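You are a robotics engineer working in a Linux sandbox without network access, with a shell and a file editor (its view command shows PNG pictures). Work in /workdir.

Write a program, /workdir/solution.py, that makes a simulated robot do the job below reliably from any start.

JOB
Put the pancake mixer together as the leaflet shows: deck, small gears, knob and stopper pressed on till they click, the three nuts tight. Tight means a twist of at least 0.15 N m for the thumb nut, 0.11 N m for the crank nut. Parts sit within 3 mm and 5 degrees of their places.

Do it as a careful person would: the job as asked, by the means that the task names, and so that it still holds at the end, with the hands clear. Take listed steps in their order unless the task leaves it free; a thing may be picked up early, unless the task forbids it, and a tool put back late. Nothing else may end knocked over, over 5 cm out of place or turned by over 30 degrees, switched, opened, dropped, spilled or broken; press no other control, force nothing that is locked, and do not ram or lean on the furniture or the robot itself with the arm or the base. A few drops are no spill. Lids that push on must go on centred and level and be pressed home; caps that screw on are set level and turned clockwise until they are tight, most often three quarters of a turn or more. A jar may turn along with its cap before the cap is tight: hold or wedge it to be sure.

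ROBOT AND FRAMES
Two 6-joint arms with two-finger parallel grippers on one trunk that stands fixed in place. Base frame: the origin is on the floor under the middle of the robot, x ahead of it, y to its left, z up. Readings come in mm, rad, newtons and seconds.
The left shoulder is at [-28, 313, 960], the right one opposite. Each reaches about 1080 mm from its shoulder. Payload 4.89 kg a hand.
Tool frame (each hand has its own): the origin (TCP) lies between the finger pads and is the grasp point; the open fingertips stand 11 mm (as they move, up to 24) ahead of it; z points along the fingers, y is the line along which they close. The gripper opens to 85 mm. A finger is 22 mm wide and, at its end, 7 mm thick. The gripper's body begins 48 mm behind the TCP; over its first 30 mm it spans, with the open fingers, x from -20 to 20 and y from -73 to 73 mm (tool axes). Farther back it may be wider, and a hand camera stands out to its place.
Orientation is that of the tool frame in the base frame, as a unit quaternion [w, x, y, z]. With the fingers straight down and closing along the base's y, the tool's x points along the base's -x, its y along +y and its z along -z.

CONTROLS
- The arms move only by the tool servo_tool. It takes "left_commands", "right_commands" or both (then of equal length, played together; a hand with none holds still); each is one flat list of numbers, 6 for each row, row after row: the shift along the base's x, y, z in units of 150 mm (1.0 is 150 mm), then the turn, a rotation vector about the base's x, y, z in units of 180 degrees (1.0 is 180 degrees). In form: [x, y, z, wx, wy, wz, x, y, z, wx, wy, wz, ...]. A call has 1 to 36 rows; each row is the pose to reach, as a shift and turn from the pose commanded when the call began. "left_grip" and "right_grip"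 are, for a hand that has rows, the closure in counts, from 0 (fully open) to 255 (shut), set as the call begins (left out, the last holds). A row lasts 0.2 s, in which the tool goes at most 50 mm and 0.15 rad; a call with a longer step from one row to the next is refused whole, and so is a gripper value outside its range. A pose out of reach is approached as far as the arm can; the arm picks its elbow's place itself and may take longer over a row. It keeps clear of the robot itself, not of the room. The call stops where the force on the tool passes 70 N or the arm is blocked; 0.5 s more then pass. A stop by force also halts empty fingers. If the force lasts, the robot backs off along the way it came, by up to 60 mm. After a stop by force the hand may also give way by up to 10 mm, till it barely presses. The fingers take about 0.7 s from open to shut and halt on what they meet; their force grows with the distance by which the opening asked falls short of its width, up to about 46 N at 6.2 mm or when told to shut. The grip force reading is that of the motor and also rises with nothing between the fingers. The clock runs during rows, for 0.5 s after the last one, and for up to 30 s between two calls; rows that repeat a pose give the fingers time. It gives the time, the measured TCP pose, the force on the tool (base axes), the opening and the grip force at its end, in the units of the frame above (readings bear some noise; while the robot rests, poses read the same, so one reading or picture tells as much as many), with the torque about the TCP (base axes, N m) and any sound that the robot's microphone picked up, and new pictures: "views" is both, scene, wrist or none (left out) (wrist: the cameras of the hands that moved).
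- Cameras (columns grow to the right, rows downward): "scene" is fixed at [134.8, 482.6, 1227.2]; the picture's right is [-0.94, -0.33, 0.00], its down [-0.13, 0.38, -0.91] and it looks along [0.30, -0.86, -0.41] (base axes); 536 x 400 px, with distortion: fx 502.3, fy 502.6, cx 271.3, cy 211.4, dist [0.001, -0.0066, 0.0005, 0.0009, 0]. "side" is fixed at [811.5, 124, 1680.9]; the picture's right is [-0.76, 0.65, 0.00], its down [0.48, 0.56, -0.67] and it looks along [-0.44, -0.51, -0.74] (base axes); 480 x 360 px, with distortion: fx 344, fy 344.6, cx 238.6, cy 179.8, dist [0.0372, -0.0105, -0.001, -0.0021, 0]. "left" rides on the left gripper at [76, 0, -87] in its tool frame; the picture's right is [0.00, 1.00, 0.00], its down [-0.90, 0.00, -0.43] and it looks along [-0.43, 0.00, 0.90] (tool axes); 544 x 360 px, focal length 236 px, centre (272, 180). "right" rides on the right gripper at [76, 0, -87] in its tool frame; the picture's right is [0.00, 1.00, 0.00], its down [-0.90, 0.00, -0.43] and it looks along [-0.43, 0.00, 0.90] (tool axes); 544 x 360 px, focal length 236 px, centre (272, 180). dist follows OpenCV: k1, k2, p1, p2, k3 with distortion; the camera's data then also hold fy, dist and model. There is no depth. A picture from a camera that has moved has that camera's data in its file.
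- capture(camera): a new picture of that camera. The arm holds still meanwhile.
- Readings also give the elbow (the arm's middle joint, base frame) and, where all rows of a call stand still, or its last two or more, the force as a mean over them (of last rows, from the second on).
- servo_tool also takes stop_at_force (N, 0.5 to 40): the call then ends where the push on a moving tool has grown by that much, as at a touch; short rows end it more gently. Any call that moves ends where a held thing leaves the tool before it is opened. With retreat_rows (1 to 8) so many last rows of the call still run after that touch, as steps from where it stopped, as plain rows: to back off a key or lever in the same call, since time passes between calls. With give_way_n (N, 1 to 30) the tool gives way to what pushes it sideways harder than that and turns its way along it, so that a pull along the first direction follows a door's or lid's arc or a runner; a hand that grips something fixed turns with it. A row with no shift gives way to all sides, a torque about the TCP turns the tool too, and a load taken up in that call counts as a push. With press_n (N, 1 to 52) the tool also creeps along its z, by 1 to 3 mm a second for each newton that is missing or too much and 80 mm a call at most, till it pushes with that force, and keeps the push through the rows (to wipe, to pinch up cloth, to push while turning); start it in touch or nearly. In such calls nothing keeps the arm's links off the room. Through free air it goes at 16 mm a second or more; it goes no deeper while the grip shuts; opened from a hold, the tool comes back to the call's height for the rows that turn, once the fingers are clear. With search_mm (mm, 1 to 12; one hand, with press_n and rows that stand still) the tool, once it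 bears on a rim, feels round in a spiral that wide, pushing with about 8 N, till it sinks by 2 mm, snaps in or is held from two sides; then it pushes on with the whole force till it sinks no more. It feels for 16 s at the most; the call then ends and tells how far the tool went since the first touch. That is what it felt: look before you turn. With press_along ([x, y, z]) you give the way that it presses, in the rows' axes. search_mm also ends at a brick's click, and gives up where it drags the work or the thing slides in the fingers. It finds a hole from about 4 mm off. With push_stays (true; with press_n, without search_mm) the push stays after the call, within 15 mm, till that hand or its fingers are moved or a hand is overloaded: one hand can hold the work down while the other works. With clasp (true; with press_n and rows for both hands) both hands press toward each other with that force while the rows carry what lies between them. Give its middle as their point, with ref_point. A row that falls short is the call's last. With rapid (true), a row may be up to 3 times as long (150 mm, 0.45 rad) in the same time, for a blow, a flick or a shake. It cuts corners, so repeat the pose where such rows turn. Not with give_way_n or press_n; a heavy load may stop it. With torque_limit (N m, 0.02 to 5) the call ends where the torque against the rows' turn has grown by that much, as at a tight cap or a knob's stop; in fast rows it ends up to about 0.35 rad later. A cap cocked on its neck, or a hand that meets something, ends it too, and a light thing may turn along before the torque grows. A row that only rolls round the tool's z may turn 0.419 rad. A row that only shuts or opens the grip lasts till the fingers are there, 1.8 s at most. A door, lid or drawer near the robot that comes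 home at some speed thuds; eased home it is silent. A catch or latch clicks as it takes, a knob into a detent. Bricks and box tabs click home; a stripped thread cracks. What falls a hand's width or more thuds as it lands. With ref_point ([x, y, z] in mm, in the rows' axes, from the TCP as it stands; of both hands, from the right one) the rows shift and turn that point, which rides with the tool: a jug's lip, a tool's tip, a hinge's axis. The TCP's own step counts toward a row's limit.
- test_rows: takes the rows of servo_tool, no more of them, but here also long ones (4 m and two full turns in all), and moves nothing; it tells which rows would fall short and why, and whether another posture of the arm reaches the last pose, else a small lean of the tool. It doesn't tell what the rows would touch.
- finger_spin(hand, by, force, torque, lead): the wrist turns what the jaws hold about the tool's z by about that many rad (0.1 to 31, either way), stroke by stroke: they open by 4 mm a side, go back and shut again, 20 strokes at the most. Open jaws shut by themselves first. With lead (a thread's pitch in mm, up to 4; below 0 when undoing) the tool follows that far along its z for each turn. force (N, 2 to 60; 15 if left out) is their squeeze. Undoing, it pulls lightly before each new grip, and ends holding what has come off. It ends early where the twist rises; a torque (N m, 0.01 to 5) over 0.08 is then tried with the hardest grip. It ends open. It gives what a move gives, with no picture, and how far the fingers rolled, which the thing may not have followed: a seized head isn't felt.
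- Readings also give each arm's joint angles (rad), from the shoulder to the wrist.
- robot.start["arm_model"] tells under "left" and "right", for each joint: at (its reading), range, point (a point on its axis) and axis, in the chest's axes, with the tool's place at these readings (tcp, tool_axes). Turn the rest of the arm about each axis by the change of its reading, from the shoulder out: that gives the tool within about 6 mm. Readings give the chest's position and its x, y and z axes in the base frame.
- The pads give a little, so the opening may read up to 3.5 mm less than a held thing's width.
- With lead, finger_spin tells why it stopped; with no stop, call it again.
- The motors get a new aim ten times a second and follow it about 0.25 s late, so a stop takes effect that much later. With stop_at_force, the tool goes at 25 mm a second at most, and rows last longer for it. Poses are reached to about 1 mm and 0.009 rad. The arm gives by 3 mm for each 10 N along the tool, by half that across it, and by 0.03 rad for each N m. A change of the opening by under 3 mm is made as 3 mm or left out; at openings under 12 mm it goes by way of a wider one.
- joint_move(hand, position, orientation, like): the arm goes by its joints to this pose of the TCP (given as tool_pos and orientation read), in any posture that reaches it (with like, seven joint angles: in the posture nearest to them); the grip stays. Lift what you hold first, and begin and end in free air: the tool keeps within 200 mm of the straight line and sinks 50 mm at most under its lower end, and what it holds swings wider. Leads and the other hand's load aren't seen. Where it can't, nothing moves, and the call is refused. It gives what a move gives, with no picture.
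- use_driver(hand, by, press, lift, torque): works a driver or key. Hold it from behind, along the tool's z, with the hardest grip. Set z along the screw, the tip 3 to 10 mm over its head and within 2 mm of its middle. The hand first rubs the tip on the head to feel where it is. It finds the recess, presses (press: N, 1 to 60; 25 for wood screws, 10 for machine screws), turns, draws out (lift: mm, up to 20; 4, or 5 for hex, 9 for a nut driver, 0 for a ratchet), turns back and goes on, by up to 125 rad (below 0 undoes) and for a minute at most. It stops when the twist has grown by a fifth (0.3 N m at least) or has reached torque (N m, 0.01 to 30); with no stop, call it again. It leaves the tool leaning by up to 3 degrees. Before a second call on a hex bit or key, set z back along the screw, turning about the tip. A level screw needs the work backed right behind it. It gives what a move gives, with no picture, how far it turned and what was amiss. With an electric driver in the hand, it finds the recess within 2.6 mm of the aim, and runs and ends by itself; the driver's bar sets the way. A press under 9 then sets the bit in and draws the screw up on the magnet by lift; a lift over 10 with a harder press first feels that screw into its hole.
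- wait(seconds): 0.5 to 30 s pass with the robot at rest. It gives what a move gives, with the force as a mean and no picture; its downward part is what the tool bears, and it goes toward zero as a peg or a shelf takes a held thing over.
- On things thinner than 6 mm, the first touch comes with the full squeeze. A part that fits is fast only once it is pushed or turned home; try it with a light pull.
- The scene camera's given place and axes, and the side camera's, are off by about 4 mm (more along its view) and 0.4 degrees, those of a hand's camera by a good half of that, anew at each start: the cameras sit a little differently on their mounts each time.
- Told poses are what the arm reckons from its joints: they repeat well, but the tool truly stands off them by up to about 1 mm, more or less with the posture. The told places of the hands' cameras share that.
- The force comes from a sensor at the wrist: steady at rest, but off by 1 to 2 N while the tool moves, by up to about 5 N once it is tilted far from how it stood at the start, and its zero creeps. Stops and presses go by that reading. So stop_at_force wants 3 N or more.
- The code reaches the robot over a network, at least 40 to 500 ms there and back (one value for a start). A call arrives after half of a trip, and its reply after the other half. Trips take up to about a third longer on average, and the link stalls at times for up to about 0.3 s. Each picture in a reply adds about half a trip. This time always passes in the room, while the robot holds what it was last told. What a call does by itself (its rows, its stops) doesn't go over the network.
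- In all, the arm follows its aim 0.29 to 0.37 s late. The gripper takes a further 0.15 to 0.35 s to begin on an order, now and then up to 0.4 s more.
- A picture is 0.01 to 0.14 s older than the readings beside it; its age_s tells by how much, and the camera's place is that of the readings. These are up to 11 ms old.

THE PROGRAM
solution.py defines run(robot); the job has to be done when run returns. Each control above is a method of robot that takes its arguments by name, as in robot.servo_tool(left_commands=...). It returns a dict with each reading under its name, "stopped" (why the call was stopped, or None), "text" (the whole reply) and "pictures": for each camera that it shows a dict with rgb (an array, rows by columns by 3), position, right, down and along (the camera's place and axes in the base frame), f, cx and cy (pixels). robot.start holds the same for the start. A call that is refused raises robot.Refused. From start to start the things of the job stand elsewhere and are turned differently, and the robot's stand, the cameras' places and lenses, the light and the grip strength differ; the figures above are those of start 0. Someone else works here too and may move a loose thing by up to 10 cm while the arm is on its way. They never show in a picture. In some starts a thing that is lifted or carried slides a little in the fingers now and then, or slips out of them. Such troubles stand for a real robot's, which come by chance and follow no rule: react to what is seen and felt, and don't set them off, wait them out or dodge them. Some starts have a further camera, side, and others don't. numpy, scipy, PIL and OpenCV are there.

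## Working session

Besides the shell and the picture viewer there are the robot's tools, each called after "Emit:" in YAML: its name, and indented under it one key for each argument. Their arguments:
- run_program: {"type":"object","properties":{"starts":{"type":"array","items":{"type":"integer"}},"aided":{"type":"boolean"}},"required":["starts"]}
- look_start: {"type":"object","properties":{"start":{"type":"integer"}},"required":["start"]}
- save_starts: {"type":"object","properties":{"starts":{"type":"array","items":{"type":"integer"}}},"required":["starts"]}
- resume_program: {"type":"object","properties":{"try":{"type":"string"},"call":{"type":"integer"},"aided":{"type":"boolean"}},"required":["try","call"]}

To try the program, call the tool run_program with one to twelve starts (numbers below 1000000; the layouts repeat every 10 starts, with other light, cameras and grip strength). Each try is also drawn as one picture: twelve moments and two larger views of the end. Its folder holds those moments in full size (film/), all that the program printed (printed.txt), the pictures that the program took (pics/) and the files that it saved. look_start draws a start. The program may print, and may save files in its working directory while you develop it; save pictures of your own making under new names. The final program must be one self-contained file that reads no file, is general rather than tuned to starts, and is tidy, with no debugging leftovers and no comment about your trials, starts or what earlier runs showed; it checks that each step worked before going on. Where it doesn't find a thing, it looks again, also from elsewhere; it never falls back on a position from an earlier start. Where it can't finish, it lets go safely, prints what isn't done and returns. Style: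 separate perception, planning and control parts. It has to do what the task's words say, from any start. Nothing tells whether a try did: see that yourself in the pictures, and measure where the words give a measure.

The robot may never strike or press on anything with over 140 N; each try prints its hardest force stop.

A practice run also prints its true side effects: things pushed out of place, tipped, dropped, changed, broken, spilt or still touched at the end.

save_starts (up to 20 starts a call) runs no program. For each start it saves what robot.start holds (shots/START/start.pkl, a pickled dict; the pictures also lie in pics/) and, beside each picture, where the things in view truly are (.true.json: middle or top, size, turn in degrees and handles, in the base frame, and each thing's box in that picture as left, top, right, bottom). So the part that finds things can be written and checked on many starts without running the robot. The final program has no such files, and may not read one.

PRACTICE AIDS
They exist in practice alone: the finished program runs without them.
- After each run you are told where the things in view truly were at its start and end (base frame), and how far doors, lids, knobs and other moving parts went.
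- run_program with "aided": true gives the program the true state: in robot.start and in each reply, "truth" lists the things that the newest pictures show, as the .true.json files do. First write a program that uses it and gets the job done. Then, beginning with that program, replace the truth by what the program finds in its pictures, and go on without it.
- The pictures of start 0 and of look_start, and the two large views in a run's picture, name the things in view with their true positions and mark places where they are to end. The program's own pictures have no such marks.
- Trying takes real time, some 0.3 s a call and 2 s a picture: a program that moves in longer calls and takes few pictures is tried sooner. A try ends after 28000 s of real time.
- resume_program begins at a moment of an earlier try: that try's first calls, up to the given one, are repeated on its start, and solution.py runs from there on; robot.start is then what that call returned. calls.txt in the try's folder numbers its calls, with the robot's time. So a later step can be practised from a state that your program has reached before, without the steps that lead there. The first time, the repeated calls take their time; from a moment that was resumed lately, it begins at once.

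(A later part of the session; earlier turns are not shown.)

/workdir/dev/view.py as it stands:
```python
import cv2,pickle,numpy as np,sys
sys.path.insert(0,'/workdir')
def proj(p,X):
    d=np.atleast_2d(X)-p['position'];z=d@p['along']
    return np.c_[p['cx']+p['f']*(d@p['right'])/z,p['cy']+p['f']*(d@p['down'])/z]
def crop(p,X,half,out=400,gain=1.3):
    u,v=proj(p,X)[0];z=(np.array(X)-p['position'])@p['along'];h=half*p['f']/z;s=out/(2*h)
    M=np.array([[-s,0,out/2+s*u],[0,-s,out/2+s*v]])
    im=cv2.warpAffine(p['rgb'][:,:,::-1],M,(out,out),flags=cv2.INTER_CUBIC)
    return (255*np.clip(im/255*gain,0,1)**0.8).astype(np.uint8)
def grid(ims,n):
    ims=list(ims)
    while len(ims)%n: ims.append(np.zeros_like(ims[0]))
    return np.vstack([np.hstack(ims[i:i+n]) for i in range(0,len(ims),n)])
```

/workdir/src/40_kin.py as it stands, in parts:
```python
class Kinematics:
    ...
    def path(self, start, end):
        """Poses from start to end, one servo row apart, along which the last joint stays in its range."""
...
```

Emit:
run_program:
  starts: [2,9]
  aided: true

```text
start 2: the program ran to its end; ended at 213 s after 134 calls; force stops 0; side effects: none; picture: runs/006_start2/film.png
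truly, at the start (base frame, mm): mixer bowl middle [528.0, -470.0, 792.0], turned -166.0 degrees; wire beater middle [672.0, -833.0, 756.0], turned -89.0 degrees; wire beater middle [551.0, -955.0, 756.0], turned -5.0 degrees; large gear wheel middle [363.0, -284.0, 769.0], turned 55.0 degrees; gear cover middle [402.0, -732.0, 767.0], turned -86.0 degrees; crank arm middle [442.0, -920.0, 758.0], turned 2.0 degrees; gear deck middle [560.0, -136.0, 785.0], turned -93.0 degrees; small gear middle [447.0, -262.0, 755.0], turned -92.0 degrees; small gear middle [382.0, -83.0, 751.0], turned -96.0 degrees; thumb nut middle [605.0, -737.0, 757.0], turned -92.0 degrees; thumb nut middle [472.0, -736.0, 757.0], turned 62.0 degrees; crank nut middle [545.0, -718.0, 757.0], turned 41.0 degrees; crank knob middle [503.0, -639.0, 764.0], turned -57.0 degrees; filler stopper middle [512.0, -262.0, 760.0], turned -4.0 degrees; plastic board middle [512.0, -155.0, 744.0], turned -96.0 degrees; plastic board middle [483.0, -767.0, 762.0], turned -86.0 degrees
truly, at the end (base frame, mm): mixer bowl middle [528.0, -470.0, 792.0], turned -166.0 degrees; wire beater middle [672.0, -833.0, 756.0], turned -89.0 degrees; wire beater middle [551.0, -955.0, 756.0], turned -5.0 degrees; large gear wheel middle [363.0, -284.0, 769.0], turned 55.0 degrees; gear cover middle [402.0, -732.0, 767.0], turned -86.0 degrees; crank arm middle [442.0, -920.0, 758.0], turned 2.0 degrees; gear deck middle [560.0, -136.0, 785.0], turned -93.0 degrees; small gear middle [447.0, -262.0, 755.0], turned -92.0 degrees; small gear middle [382.0, -83.0, 751.0], turned -96.0 degrees; thumb nut middle [605.0, -737.0, 757.0], turned -92.0 degrees; thumb nut middle [472.0, -736.0, 757.0], turned 62.0 degrees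; crank nut middle [545.0, -718.0, 757.0], turned 41.0 degrees; crank knob middle [503.0, -639.0, 764.0], turned -57.0 degrees; filler stopper middle [512.0, -262.0, 760.0], turned -4.0 degrees; plastic board middle [512.0, -155.0, 744.0], turned -96.0 degrees
None [379.7, 560.1, 1180.2] [-48.0, 297.1, 1352.0]
{'base': array([  60.1, -419.7,  960.2]), 'upper': np.float64(424.9993918363759), 'fore': np.float64(392.0135317243852), 'side': np.float64(133.97240000000002), 'wrist': np.float64(100.04548000000004), 'hand': np.float64(241.99247999999992), 'elbow_range': (0.28491, 2.74234), 'roll_limit': 2.97433}
['mixer bowl', 'wire beater', 'wire beater', 'large gear wheel', 'gear cover', 'crank arm', 'gear deck', 'small gear', 'small gear', 'thumb nut', 'thumb nut', 'crank nut', 'crank knob', 'filler stopper', 'plastic board', 'plastic board', 'leaflet']

start 9: the program ran to its end; ended at 185 s after 137 calls; force stops 0; side effects: none; picture: runs/006_start9/film.png
truly, at the start (base frame, mm): mixer bowl middle [726.0, -105.0, 792.0], turned -31.0 degrees; wire beater middle [948.0, -408.0, 802.0], turned -79.0 degrees; wire beater middle [995.0, -173.0, 793.0], turned 85.0 degrees; large gear wheel middle [704.0, 119.0, 769.0], turned 154.0 degrees; gear cover middle [813.0, -320.0, 767.0], turned 108.0 degrees; crank arm middle [1076.0, -327.0, 763.0], turned 124.0 degrees; gear deck middle [484.0, 211.0, 785.0], turned -149.0 degrees; small gear middle [348.0, 84.0, 751.0], turned -114.0 degrees; small gear middle [601.0, 16.0, 755.0], turned -124.0 degrees; thumb nut middle [937.0, -482.0, 757.0], turned -117.0 degrees; thumb nut middle [969.0, -287.0, 757.0], turned -14.0 degrees; crank nut middle [1017.0, -393.0, 757.0], turned -40.0 degrees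; crank knob middle [901.0, -441.0, 764.0], turned 19.0 degrees; filler stopper middle [496.0, 16.0, 760.0], turned -166.0 degrees; plastic board middle [523.0, 98.0, 744.0], turned -45.0 degrees; plastic board middle [926.0, -305.0, 762.0], turned -45.0 degrees
truly, at the end (base frame, mm): mixer bowl middle [726.0, -105.0, 792.0], turned -31.0 degrees; wire beater middle [948.0, -408.0, 802.0], turned -79.0 degrees; wire beater middle [995.0, -173.0, 793.0], turned 85.0 degrees; large gear wheel middle [704.0, 119.0, 769.0], turned 154.0 degrees; gear cover middle [813.0, -320.0, 767.0], turned 108.0 degrees; crank arm middle [1076.0, -327.0, 763.0], turned 124.0 degrees; gear deck middle [484.0, 211.0, 785.0], turned -149.0 degrees; small gear middle [348.0, 84.0, 751.0], turned -114.0 degrees; small gear middle [601.0, 16.0, 755.0], turned -124.0 degrees; thumb nut middle [937.0, -482.0, 757.0], turned -117.0 degrees; thumb nut middle [969.0, -287.0, 757.0], turned -14.0 degrees; crank nut middle [1017.0, -393.0, 757.0], turned -40.0 degrees; crank knob middle [901.0, -441.0, 764.0], turned 19.0 degrees; filler stopper middle [496.0, 16.0, 760.0], turned -166.0 degrees; plastic board middle [523.0, 98.0, 744.0], turned -45.0 degrees; leaflet middle [894.0, 136.0, 873.0], turned -46.0 degrees
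None [379.9, 559.8, 1179.7] [-47.9, 296.8, 1351.9]
{'base': array([  59.7, -420. ,  960.1]), 'upper': np.float64(424.99119002813393), 'fore': np.float64(392.04796837750024), 'side': np.float64(133.95511000000002), 'wrist': np.float64(99.97585000000008), 'hand': np.float64(242.02765), 'elbow_range': (0.28491, 2.74234), 'roll_limit': 2.97433}
['mixer bowl', 'wire beater', 'wire beater', 'large gear wheel', 'gear cover', 'crank arm', 'gear deck', 'small gear', 'small gear', 'thumb nut', 'thumb nut', 'crank nut', 'crank knob', 'filler stopper', 'plastic board', 'plastic board', 'leaflet']
SHORT [ 972. -565. 1029.] ['right hand out of reach, approached as far as the arm can: row 8 (row 8: joint 3 at its end (1 is at the shoulder); short by 32.0 mm and 0.035 rad)']
```

Emit:
run_program:
  starts: [10,1,3,4,5,6,7,8]
  aided: true

```text
start 10: the program ran to its end; ended at 171 s after 135 calls; force stops 0; side effects: none; picture: runs/007_start10/film.png
truly, at the start (base frame, mm): mixer bowl middle [429.0, -407.0, 792.0], turned -101.0 degrees; wire beater middle [624.0, -718.0, 756.0], turned -82.0 degrees; wire beater middle [344.0, -844.0, 802.0], turned -84.0 degrees; large gear wheel middle [544.0, -244.0, 774.0], turned 21.0 degrees; gear cover middle [346.0, -622.0, 767.0], turned -135.0 degrees; crank arm middle [507.0, -861.0, 762.0], turned -92.0 degrees; gear deck middle [528.0, -71.0, 785.0], turned 63.0 degrees; small gear middle [342.0, -14.0, 755.0], turned -117.0 degrees; small gear middle [355.0, -129.0, 755.0], turned 115.0 degrees; thumb nut middle [417.0, -756.0, 757.0], turned 124.0 degrees; thumb nut middle [401.0, -820.0, 757.0], turned -27.0 degrees; crank nut middle [462.0, -591.0, 757.0], turned 17.0 degrees; crank knob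 middle [481.0, -749.0, 764.0], turned 135.0 degrees; filler stopper middle [461.0, -257.0, 760.0], turned -154.0 degrees; plastic board middle [438.0, -147.0, 744.0], turned -94.0 degrees; plastic board middle [439.0, -720.0, 762.0], turned -90.0 degrees
truly, at the end (base frame, mm): mixer bowl middle [429.0, -407.0, 792.0], turned -101.0 degrees; wire beater middle [624.0, -718.0, 756.0], turned -82.0 degrees; large gear wheel middle [544.0, -244.0, 774.0], turned 21.0 degrees; gear cover middle [346.0, -622.0, 767.0], turned -135.0 degrees; crank arm middle [507.0, -861.0, 762.0], turned -92.0 degrees; gear deck middle [528.0, -71.0, 785.0], turned 63.0 degrees; small gear middle [342.0, -14.0, 755.0], turned -117.0 degrees; small gear middle [355.0, -129.0, 755.0], turned 115.0 degrees; thumb nut middle [417.0, -756.0, 757.0], turned 124.0 degrees; thumb nut middle [401.0, -820.0, 757.0], turned -27.0 degrees; crank nut middle [428.0, -660.0, 757.0], turned 19.0 degrees; crank knob middle [481.0, -749.0, 764.0], turned 135.0 degrees; filler stopper middle [461.0, -257.0, 760.0], turned -154.0 degrees; plastic board middle [438.0, -147.0, 744.0], turned -94.0 degrees
None [379.9, 559.3, 1180.0] [-48.0, 297.0, 1351.9]
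{'base': array([  60. , -420.1,  959.8]), 'upper': np.float64(424.9554691059541), 'fore': np.float64(392.0192469764502), 'side': np.float64(134.03967), 'wrist': np.float64(99.99738), 'hand': np.float64(242.04026), 'elbow_range': (0.28491, 2.74234), 'roll_limit': 2.97433}
['mixer bowl', 'wire beater', 'wire beater', 'large gear wheel', 'gear cover', 'crank arm', 'gear deck', 'small gear', 'small gear', 'thumb nut', 'thumb nut', 'crank nut', 'crank knob', 'filler stopper', 'plastic board', 'plastic board', 'leaflet']

start 1: the program ran to its end; ended at 162 s after 136 calls; force stops 0; side effects: none; picture: runs/007_start1/film.png
truly, at the start (base frame, mm): mixer bowl middle [467.0, -539.0, 792.0], turned 174.0 degrees; wire beater middle [336.0, -728.0, 802.0], turned -97.0 degrees; wire beater middle [529.0, -795.0, 802.0], turned -90.0 degrees; large gear wheel middle [322.0, -330.0, 774.0], turned -145.0 degrees; gear cover middle [356.0, -875.0, 767.0], turned -77.0 degrees; crank arm middle [508.0, -943.0, 763.0], turned -64.0 degrees; gear deck middle [510.0, -129.0, 785.0], turned 61.0 degrees; small gear middle [424.0, -298.0, 755.0], turned 149.0 degrees; small gear middle [356.0, -177.0, 755.0], turned -99.0 degrees; thumb nut middle [556.0, -704.0, 757.0], turned -6.0 degrees; thumb nut middle [382.0, -686.0, 757.0], turned 97.0 degrees; crank nut middle [573.0, -859.0, 753.0], turned 160.0 degrees; crank knob middle [588.0, -906.0, 752.0], turned -84.0 degrees; filler stopper middle [497.0, -279.0, 760.0], turned -133.0 degrees; plastic board middle [439.0, -820.0, 762.0], turned -90.0 degrees; plastic board middle [446.0, -232.0, 744.0], turned -99.0 degrees
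truly, at the end (base frame, mm): mixer bowl middle [467.0, -539.0, 792.0], turned 174.0 degrees; wire beater middle [336.0, -728.0, 802.0], turned -97.0 degrees; wire beater middle [529.0, -795.0, 802.0], turned -90.0 degrees; large gear wheel middle [365.0, -300.0, 774.0], turned -145.0 degrees; gear cover middle [356.0, -875.0, 767.0], turned -77.0 degrees; gear deck middle [510.0, -129.0, 785.0], turned 61.0 degrees; small gear middle [424.0, -298.0, 755.0], turned 149.0 degrees; small gear middle [356.0, -177.0, 755.0], turned -99.0 degrees; thumb nut middle [556.0, -704.0, 757.0], turned -6.0 degrees; thumb nut middle [382.0, -686.0, 757.0], turned 97.0 degrees; crank nut middle [573.0, -859.0, 753.0], turned 160.0 degrees; crank knob middle [588.0, -906.0, 752.0], turned -84.0 degrees; filler stopper middle [497.0, -279.0, 760.0], turned -133.0 degrees; plastic board middle [446.0, -232.0, 744.0], turned -99.0 degrees
None [379.6, 559.7, 1179.7] [-48.0, 296.9, 1351.9]
{'base': array([  60.1, -420. ,  960. ]), 'upper': np.float64(424.9737792888529), 'fore': np.float64(391.9369081879173), 'side': np.float64(134.02084000000002), 'wrist': np.float64(99.99838), 'hand': np.float64(242.04004), 'elbow_range': (0.28491, 2.74234), 'roll_limit': 2.97433}
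['mixer bowl', 'wire beater', 'wire beater', 'large gear wheel', 'gear cover', 'crank arm', 'gear deck', 'small gear', 'small gear', 'thumb nut', 'thumb nut', 'crank nut', 'crank knob', 'filler stopper', 'plastic board', 'plastic board', 'leaflet']

start 3: the program ran to its end; ended at 225 s after 139 calls; force stops 0; side effects: none; picture: runs/007_start3/film.png
truly, at the start (base frame, mm): mixer bowl middle [577.0, -442.0, 792.0], turned -2.0 degrees; wire beater middle [579.0, -620.0, 802.0], turned -90.0 degrees; wire beater middle [677.0, -820.0, 756.0], turned 102.0 degrees; large gear wheel middle [394.0, -295.0, 765.0], turned -24.0 degrees; gear cover middle [363.0, -632.0, 764.0], turned -90.0 degrees; crank arm middle [490.0, -862.0, 762.0], turned 77.0 degrees; gear deck middle [522.0, -3.0, 784.0], turned -15.0 degrees; small gear middle [370.0, -8.0, 755.0], turned 81.0 degrees; small gear middle [377.0, -191.0, 755.0], turned 78.0 degrees; thumb nut middle [436.0, -636.0, 757.0], turned -9.0 degrees; thumb nut middle [445.0, -728.0, 757.0], turned -123.0 degrees; crank nut middle [503.0, -697.0, 757.0], turned 65.0 degrees; crank knob middle [635.0, -721.0, 753.0], turned -104.0 degrees; filler stopper middle [446.0, -136.0, 760.0], turned 25.0 degrees; plastic board middle [471.0, -143.0, 744.0], turned -96.0 degrees
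truly, at the end (base frame, mm): mixer bowl middle [577.0, -442.0, 792.0], turned -2.0 degrees; wire beater middle [579.0, -620.0, 802.0], turned -90.0 degrees; wire beater middle [677.0, -820.0, 756.0], turned 102.0 degrees; large gear wheel middle [394.0, -295.0, 765.0], turned -24.0 degrees; gear cover middle [363.0, -632.0, 764.0], turned -90.0 degrees; crank arm middle [490.0, -862.0, 762.0], turned 77.0 degrees; gear deck middle [522.0, -3.0, 784.0], turned -15.0 degrees; small gear middle [370.0, -8.0, 755.0], turned 81.0 degrees; small gear middle [377.0, -191.0, 755.0], turned 78.0 degrees; thumb nut middle [436.0, -636.0, 757.0], turned -9.0 degrees; thumb nut middle [445.0, -728.0, 757.0], turned -123.0 degrees; crank nut middle [503.0, -697.0, 757.0], turned 65.0 degrees; crank knob middle [635.0, -721.0, 753.0], turned -104.0 degrees; filler stopper middle [446.0, -136.0, 760.0], turned 25.0 degrees; plastic board middle [471.0, -143.0, 744.0], turned -96.0 degrees; tea chest middle [891.0, -70.0, 769.0], turned -81.0 degrees
None [379.3, 559.9, 1180.3] [-47.9, 297.2, 1352.2]
{'base': array([  60., -420.,  960.]), 'upper': np.float64(425.0006620952986), 'fore': np.float64(392.0260564435679), 'side': np.float64(133.94588000000005), 'wrist': np.float64(99.94406), 'hand': np.float64(242.07731999999996), 'elbow_range': (0.28491, 2.74234), 'roll_limit': 2.97433}
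['mixer bowl', 'wire beater', 'wire beater', 'large gear wheel', 'gear cover', 'crank arm', 'gear deck', 'small gear', 'small gear', 'thumb nut', 'thumb nut', 'crank nut', 'crank knob', 'filler stopper', 'plastic board', 'plastic board', 'leaflet']

start 4: the program ran to its end; ended at 174 s after 131 calls; force stops 0; side effects: none; picture: runs/007_start4/film.png
truly, at the start (base frame, mm): mixer bowl middle [532.0, -438.0, 792.0], turned -102.0 degrees; wire beater middle [680.0, -705.0, 793.0], turned -67.0 degrees; wire beater middle [417.0, -835.0, 802.0], turned 58.0 degrees; large gear wheel middle [517.0, -278.0, 774.0], turned 159.0 degrees; gear cover middle [436.0, -701.0, 767.0], turned -173.0 degrees; crank arm middle [639.0, -767.0, 763.0], turned 167.0 degrees; gear deck middle [667.0, -78.0, 783.0], turned -102.0 degrees; small gear middle [424.0, -7.0, 751.0], turned 59.0 degrees; small gear middle [522.0, -175.0, 755.0], turned -121.0 degrees; thumb nut middle [560.0, -681.0, 757.0], turned 139.0 degrees; thumb nut middle [561.0, -576.0, 751.0], turned -3.0 degrees; crank nut middle [487.0, -863.0, 753.0], turned 77.0 degrees; crank knob middle [688.0, -861.0, 752.0], turned 93.0 degrees; filler stopper middle [630.0, -229.0, 760.0], turned -7.0 degrees; plastic board middle [539.0, -149.0, 744.0], turned -98.0 degrees; plastic board middle [539.0, -720.0, 762.0], turned -90.0 degrees
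truly, at the end (base frame, mm): mixer bowl middle [532.0, -438.0, 792.0], turned -102.0 degrees; wire beater middle [680.0, -705.0, 793.0], turned -67.0 degrees; wire beater middle [417.0, -835.0, 802.0], turned 58.0 degrees; large gear wheel middle [517.0, -278.0, 774.0], turned 159.0 degrees; gear cover middle [436.0, -701.0, 767.0], turned -173.0 degrees; crank arm middle [639.0, -767.0, 763.0], turned 167.0 degrees; gear deck middle [667.0, -78.0, 783.0], turned -102.0 degrees; small gear middle [424.0, -7.0, 751.0], turned 59.0 degrees; small gear middle [522.0, -175.0, 755.0], turned -121.0 degrees; thumb nut middle [560.0, -681.0, 757.0], turned 139.0 degrees; thumb nut middle [561.0, -576.0, 751.0], turned -3.0 degrees; crank nut middle [487.0, -863.0, 753.0], turned 77.0 degrees; crank knob middle [688.0, -861.0, 752.0], turned 93.0 degrees; filler stopper middle [630.0, -229.0, 760.0], turned -7.0 degrees; plastic board middle [539.0, -149.0, 744.0], turned -98.0 degrees
None [380.0, 559.2, 1180.1] [-48.1, 297.0, 1352.1]
{'base': array([  60.1, -420.3,  960.1]), 'upper': np.float64(424.9916249481221), 'fore': np.float64(391.9722047097512), 'side': np.float64(133.94668000000001), 'wrist': np.float64(99.95921000000006), 'hand': np.float64(242.03816), 'elbow_range': (0.28491, 2.74234), 'roll_limit': 2.97433}
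['mixer bowl', 'wire beater', 'wire beater', 'large gear wheel', 'gear cover', 'crank arm', 'gear deck', 'small gear', 'small gear', 'thumb nut', 'thumb nut', 'crank nut', 'crank knob', 'filler stopper', 'plastic board', 'plastic board', 'leaflet']

start 5: the program ran to its end; ended at 140 s after 127 calls; force stops 0; side effects: none; picture: runs/007_start5/film.png
truly, at the start (base frame, mm): mixer bowl middle [609.0, -483.0, 792.0], turned 163.0 degrees; wire beater middle [819.0, -699.0, 756.0], turned 120.0 degrees; wire beater middle [662.0, -756.0, 802.0], turned 154.0 degrees; large gear wheel middle [516.0, -309.0, 769.0], turned 162.0 degrees; gear cover middle [566.0, -755.0, 767.0], turned -83.0 degrees; crank arm middle [620.0, -883.0, 763.0], turned 160.0 degrees; gear deck middle [774.0, -99.0, 783.0], turned 174.0 degrees; small gear middle [552.0, -94.0, 755.0], turned -88.0 degrees; small gear middle [521.0, -171.0, 751.0], turned -37.0 degrees; thumb nut middle [623.0, -676.0, 757.0], turned 82.0 degrees; thumb nut middle [759.0, -883.0, 757.0], turned 56.0 degrees; crank nut middle [530.0, -913.0, 753.0], turned 27.0 degrees; crank knob middle [718.0, -806.0, 764.0], turned -6.0 degrees; filler stopper middle [522.0, -230.0, 756.0], turned 50.0 degrees; plastic board middle [654.0, -190.0, 744.0], turned -88.0 degrees
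truly, at the end (base frame, mm): mixer bowl middle [609.0, -483.0, 792.0], turned 163.0 degrees; wire beater middle [819.0, -699.0, 756.0], turned 120.0 degrees; wire beater middle [662.0, -756.0, 802.0], turned 154.0 degrees; large gear wheel middle [516.0, -309.0, 769.0], turned 162.0 degrees; gear cover middle [566.0, -755.0, 767.0], turned -83.0 degrees; crank arm middle [620.0, -883.0, 763.0], turned 160.0 degrees; gear deck middle [774.0, -99.0, 783.0], turned 174.0 degrees; small gear middle [591.0, -176.0, 755.0], turned -81.0 degrees; small gear middle [521.0, -171.0, 751.0], turned -37.0 degrees; thumb nut middle [623.0, -676.0, 757.0], turned 82.0 degrees; thumb nut middle [759.0, -883.0, 757.0], turned 56.0 degrees; crank nut middle [530.0, -913.0, 753.0], turned 27.0 degrees; crank knob middle [718.0, -806.0, 764.0], turned -6.0 degrees; filler stopper middle [522.0, -230.0, 756.0], turned 50.0 degrees; plastic board middle [654.0, -190.0, 744.0], turned -88.0 degrees
None [379.9, 559.8, 1180.0] [-48.1, 297.1, 1352.0]
{'base': array([  59.9, -420.2,  960. ]), 'upper': np.float64(424.99187002136006), 'fore': np.float64(391.9372634429279), 'side': np.float64(133.98984000000002), 'wrist': np.float64(100.01167000000004), 'hand': np.float64(242.0797000000001), 'elbow_range': (0.28491, 2.74234), 'roll_limit': 2.97433}
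['mixer bowl', 'wire beater', 'wire beater', 'large gear wheel', 'gear cover', 'crank arm', 'gear deck', 'small gear', 'small gear', 'thumb nut', 'thumb nut', 'crank nut', 'crank knob', 'filler stopper', 'plastic board', 'leaflet']

start 6: the program ran to its end; ended at 164 s after 138 calls; force stops 0; side effects: none; picture: runs/007_start6/film.png
truly, at the start (base frame, mm): mixer bowl middle [402.0, -555.0, 792.0], turned -174.0 degrees; wire beater middle [463.0, -951.0, 802.0], turned -75.0 degrees; wire beater middle [629.0, -778.0, 756.0], turned 97.0 degrees; large gear wheel middle [359.0, -350.0, 774.0], turned -89.0 degrees; gear cover middle [358.0, -754.0, 767.0], turned 95.0 degrees; crank arm middle [457.0, -870.0, 763.0], turned -90.0 degrees; gear deck middle [501.0, -250.0, 785.0], turned 171.0 degrees; small gear middle [312.0, -117.0, 751.0], turned -17.0 degrees; small gear middle [453.0, -401.0, 751.0], turned -179.0 degrees; thumb nut middle [518.0, -838.0, 757.0], turned 179.0 degrees; thumb nut middle [574.0, -896.0, 750.0], turned 62.0 degrees; crank nut middle [307.0, -926.0, 753.0], turned 26.0 degrees; crank knob middle [461.0, -790.0, 764.0], turned -145.0 degrees; filler stopper middle [326.0, -265.0, 760.0], turned 135.0 degrees; plastic board middle [441.0, -253.0, 744.0], turned -89.0 degrees; plastic board middle [439.0, -820.0, 762.0], turned -90.0 degrees
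truly, at the end (base frame, mm): mixer bowl middle [402.0, -555.0, 792.0], turned -174.0 degrees; wire beater middle [463.0, -951.0, 802.0], turned -75.0 degrees; wire beater middle [629.0, -778.0, 756.0], turned 97.0 degrees; large gear wheel middle [359.0, -350.0, 774.0], turned -89.0 degrees; gear cover middle [358.0, -754.0, 767.0], turned 95.0 degrees; crank arm middle [457.0, -870.0, 763.0], turned -90.0 degrees; gear deck middle [501.0, -250.0, 785.0], turned 171.0 degrees; small gear middle [312.0, -117.0, 751.0], turned -17.0 degrees; small gear middle [453.0, -401.0, 751.0], turned -179.0 degrees; thumb nut middle [518.0, -838.0, 757.0], turned 179.0 degrees; thumb nut middle [574.0, -896.0, 750.0], turned 62.0 degrees; crank nut middle [307.0, -926.0, 753.0], turned 26.0 degrees; crank knob middle [461.0, -790.0, 764.0], turned -145.0 degrees; filler stopper middle [326.0, -265.0, 760.0], turned 135.0 degrees; plastic board middle [441.0, -253.0, 744.0], turned -89.0 degrees
None [379.1, 560.1, 1179.5] [-47.9, 297.0, 1352.0]
{'base': array([  60.1, -420. ,  960.1]), 'upper': np.float64(424.9816080179211), 'fore': np.float64(392.01626202937587), 'side': np.float64(134.0355), 'wrist': np.float64(100.02426), 'hand': np.float64(242.00946), 'elbow_range': (0.28491, 2.74234), 'roll_limit': 2.97433}
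['mixer bowl', 'wire beater', 'wire beater', 'large gear wheel', 'gear cover', 'crank arm', 'gear deck', 'small gear', 'small gear', 'thumb nut', 'thumb nut', 'crank nut', 'crank knob', 'filler stopper', 'plastic board', 'plastic board', 'leaflet']

start 7: the program ran to its end; ended at 192 s after 135 calls; force stops 0; side effects: none; picture: runs/007_start7/film.png
truly, at the start (base frame, mm): mixer bowl middle [412.0, -462.0, 792.0], turned 132.0 degrees; wire beater middle [482.0, -644.0, 802.0], turned 128.0 degrees; wire beater middle [565.0, -703.0, 802.0], turned 91.0 degrees; large gear wheel middle [315.0, -261.0, 774.0], turned -102.0 degrees; gear cover middle [375.0, -731.0, 767.0], turned -86.0 degrees; crank arm middle [477.0, -815.0, 763.0], turned -86.0 degrees; gear deck middle [499.0, -80.0, 785.0], turned 31.0 degrees; small gear middle [309.0, -192.0, 751.0], turned 0.0 degrees; small gear middle [421.0, -274.0, 755.0], turned 72.0 degrees; thumb nut middle [555.0, -799.0, 757.0], turned -133.0 degrees; thumb nut middle [436.0, -892.0, 757.0], turned -51.0 degrees; crank nut middle [338.0, -912.0, 754.0], turned -8.0 degrees; crank knob middle [462.0, -715.0, 764.0], turned 102.0 degrees; filler stopper middle [526.0, -270.0, 760.0], turned 162.0 degrees; plastic board middle [444.0, -166.0, 744.0], turned -93.0 degrees; plastic board middle [456.0, -766.0, 762.0], turned -86.0 degrees
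truly, at the end (base frame, mm): mixer bowl middle [412.0, -462.0, 792.0], turned 132.0 degrees; wire beater middle [482.0, -644.0, 802.0], turned 128.0 degrees; wire beater middle [565.0, -703.0, 802.0], turned 91.0 degrees; large gear wheel middle [315.0, -261.0, 774.0], turned -102.0 degrees; gear cover middle [375.0, -731.0, 767.0], turned -86.0 degrees; crank arm middle [477.0, -815.0, 763.0], turned -86.0 degrees; gear deck middle [499.0, -80.0, 785.0], turned 31.0 degrees; small gear middle [309.0, -192.0, 751.0], turned 0.0 degrees; small gear middle [421.0, -274.0, 755.0], turned 72.0 degrees; thumb nut middle [555.0, -799.0, 757.0], turned -133.0 degrees; thumb nut middle [436.0, -892.0, 757.0], turned -51.0 degrees; crank nut middle [338.0, -912.0, 754.0], turned -8.0 degrees; crank knob middle [462.0, -715.0, 764.0], turned 102.0 degrees; filler stopper middle [526.0, -270.0, 760.0], turned 162.0 degrees; plastic board middle [444.0, -166.0, 744.0], turned -93.0 degrees
None [379.3, 558.9, 1179.4] [-49.0, 296.1, 1352.0]
{'base': array([  60., -420.,  960.]), 'upper': np.float64(425.0182629267286), 'fore': np.float64(392.0582097764366), 'side': np.float64(134.00919), 'wrist': np.float64(100.00177999999998), 'hand': np.float64(242.00511999999995), 'elbow_range': (0.28491, 2.74234), 'roll_limit': 2.97433}
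['mixer bowl', 'wire beater', 'wire beater', 'large gear wheel', 'gear cover', 'crank arm', 'gear deck', 'small gear', 'small gear', 'thumb nut', 'thumb nut', 'crank nut', 'crank knob', 'filler stopper', 'plastic board', 'plastic board', 'leaflet']

start 8: the program ran to its end; ended at 197 s after 135 calls; force stops 0; side effects: none; picture: runs/007_start8/film.png
truly, at the start (base frame, mm): mixer bowl middle [484.0, -484.0, 792.0], turned 97.0 degrees; wire beater middle [599.0, -692.0, 802.0], turned -97.0 degrees; wire beater middle [489.0, -844.0, 802.0], turned -86.0 degrees; large gear wheel middle [424.0, -290.0, 774.0], turned 160.0 degrees; gear cover middle [425.0, -733.0, 767.0], turned -97.0 degrees; crank arm middle [511.0, -913.0, 763.0], turned 167.0 degrees; gear deck middle [532.0, -111.0, 785.0], turned -159.0 degrees; small gear middle [496.0, -280.0, 755.0], turned 100.0 degrees; small gear middle [335.0, -142.0, 746.0], turned 38.0 degrees; thumb nut middle [512.0, -771.0, 757.0], turned 26.0 degrees; thumb nut middle [594.0, -895.0, 757.0], turned -169.0 degrees; crank nut middle [366.0, -891.0, 757.0], turned -163.0 degrees; crank knob middle [544.0, -822.0, 764.0], turned 25.0 degrees; filler stopper middle [593.0, -342.0, 756.0], turned -177.0 degrees; plastic board middle [483.0, -191.0, 744.0], turned -93.0 degrees; plastic board middle [498.0, -781.0, 762.0], turned -97.0 degrees
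truly, at the end (base frame, mm): mixer bowl middle [484.0, -484.0, 792.0], turned 97.0 degrees; wire beater middle [599.0, -692.0, 802.0], turned -97.0 degrees; wire beater middle [489.0, -844.0, 802.0], turned -86.0 degrees; large gear wheel middle [424.0, -290.0, 774.0], turned 160.0 degrees; gear cover middle [425.0, -733.0, 767.0], turned -97.0 degrees; crank arm middle [511.0, -913.0, 763.0], turned 167.0 degrees; gear deck middle [532.0, -111.0, 785.0], turned -159.0 degrees; small gear middle [496.0, -280.0, 755.0], turned 100.0 degrees; small gear middle [335.0, -142.0, 746.0], turned 38.0 degrees; thumb nut middle [512.0, -771.0, 757.0], turned 26.0 degrees; thumb nut middle [594.0, -895.0, 757.0], turned -169.0 degrees; crank nut middle [366.0, -891.0, 757.0], turned -163.0 degrees; crank knob middle [544.0, -822.0, 764.0], turned 25.0 degrees; filler stopper middle [593.0, -342.0, 756.0], turned -177.0 degrees; plastic board middle [483.0, -191.0, 744.0], turned -93.0 degrees; leaflet middle [800.0, -448.0, 873.0], turned -86.0 degrees
None [379.3, 559.7, 1179.7] [-48.0, 296.2, 1351.9]
{'base': array([  60., -420.,  960.]), 'upper': np.float64(424.9600643466491), 'fore': np.float64(391.93584927767927), 'side': np.float64(134.01388), 'wrist': np.float64(99.9266), 'hand': np.float64(241.99645999999998), 'elbow_range': (0.28491, 2.74234), 'roll_limit': 2.97433}
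['mixer bowl', 'wire beater', 'wire beater', 'large gear wheel', 'gear cover', 'crank arm', 'gear deck', 'small gear', 'small gear', 'thumb nut', 'thumb nut', 'crank nut', 'crank knob', 'filler stopper', 'plastic board', 'plastic board', 'leaflet']
```

```bash
cd /workdir; ls runs; du -sh runs; df -h /workdir | tail -1
```

```text
002_start0
003_start0
004_start2
005_start0
006_start2
006_start9
007_start1
007_start10
007_start3
007_start4
007_start5
007_start6
007_start7
007_start8
562M	runs
/dev/vda        252G  2.0G   80G   3% /
```

```bash
cd /workdir; mkdir -p data; for s in 2 9; do cp runs/006_start$s/log.pkl data/d$s.pkl; done; for s in 1 3 4 5 6 7 8; do cp runs/007_start$s/log.pkl data/d$s.pkl; done; cp runs/007_start10/log.pkl data/d0.pkl
python3 -c "
import sys;sys.path.insert(0,'dev')
from view import *
ims=[]
for s,n,cond in [(1,'crank nut',1),(4,'crank nut',1),(7,'crank nut',1),(9,'crank nut',0),(4,'thumb nut',1),(6,'thumb nut',1),(1,'crank knob',1),(4,'crank knob',1),(2,'small gear',1),(5,'filler stopper',1),(5,'wire beater',1),(2,'crank arm',1)]:
    D=pickle.load(open(f'data/d{s}.pkl','rb'))
    ls=[l for l in D['log'] if l['name']==n and (l['thing']['tilt']>0)==cond][:3]
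    ims+=[crop(l['pic'],l['thing']['centre'],max(l['thing']['size'])*.5+14,out=260,gain=1.1) for l in ls]
cv2.imwrite('tmp/a.png',grid(ims,6))
"
```

```text
(no output)
```

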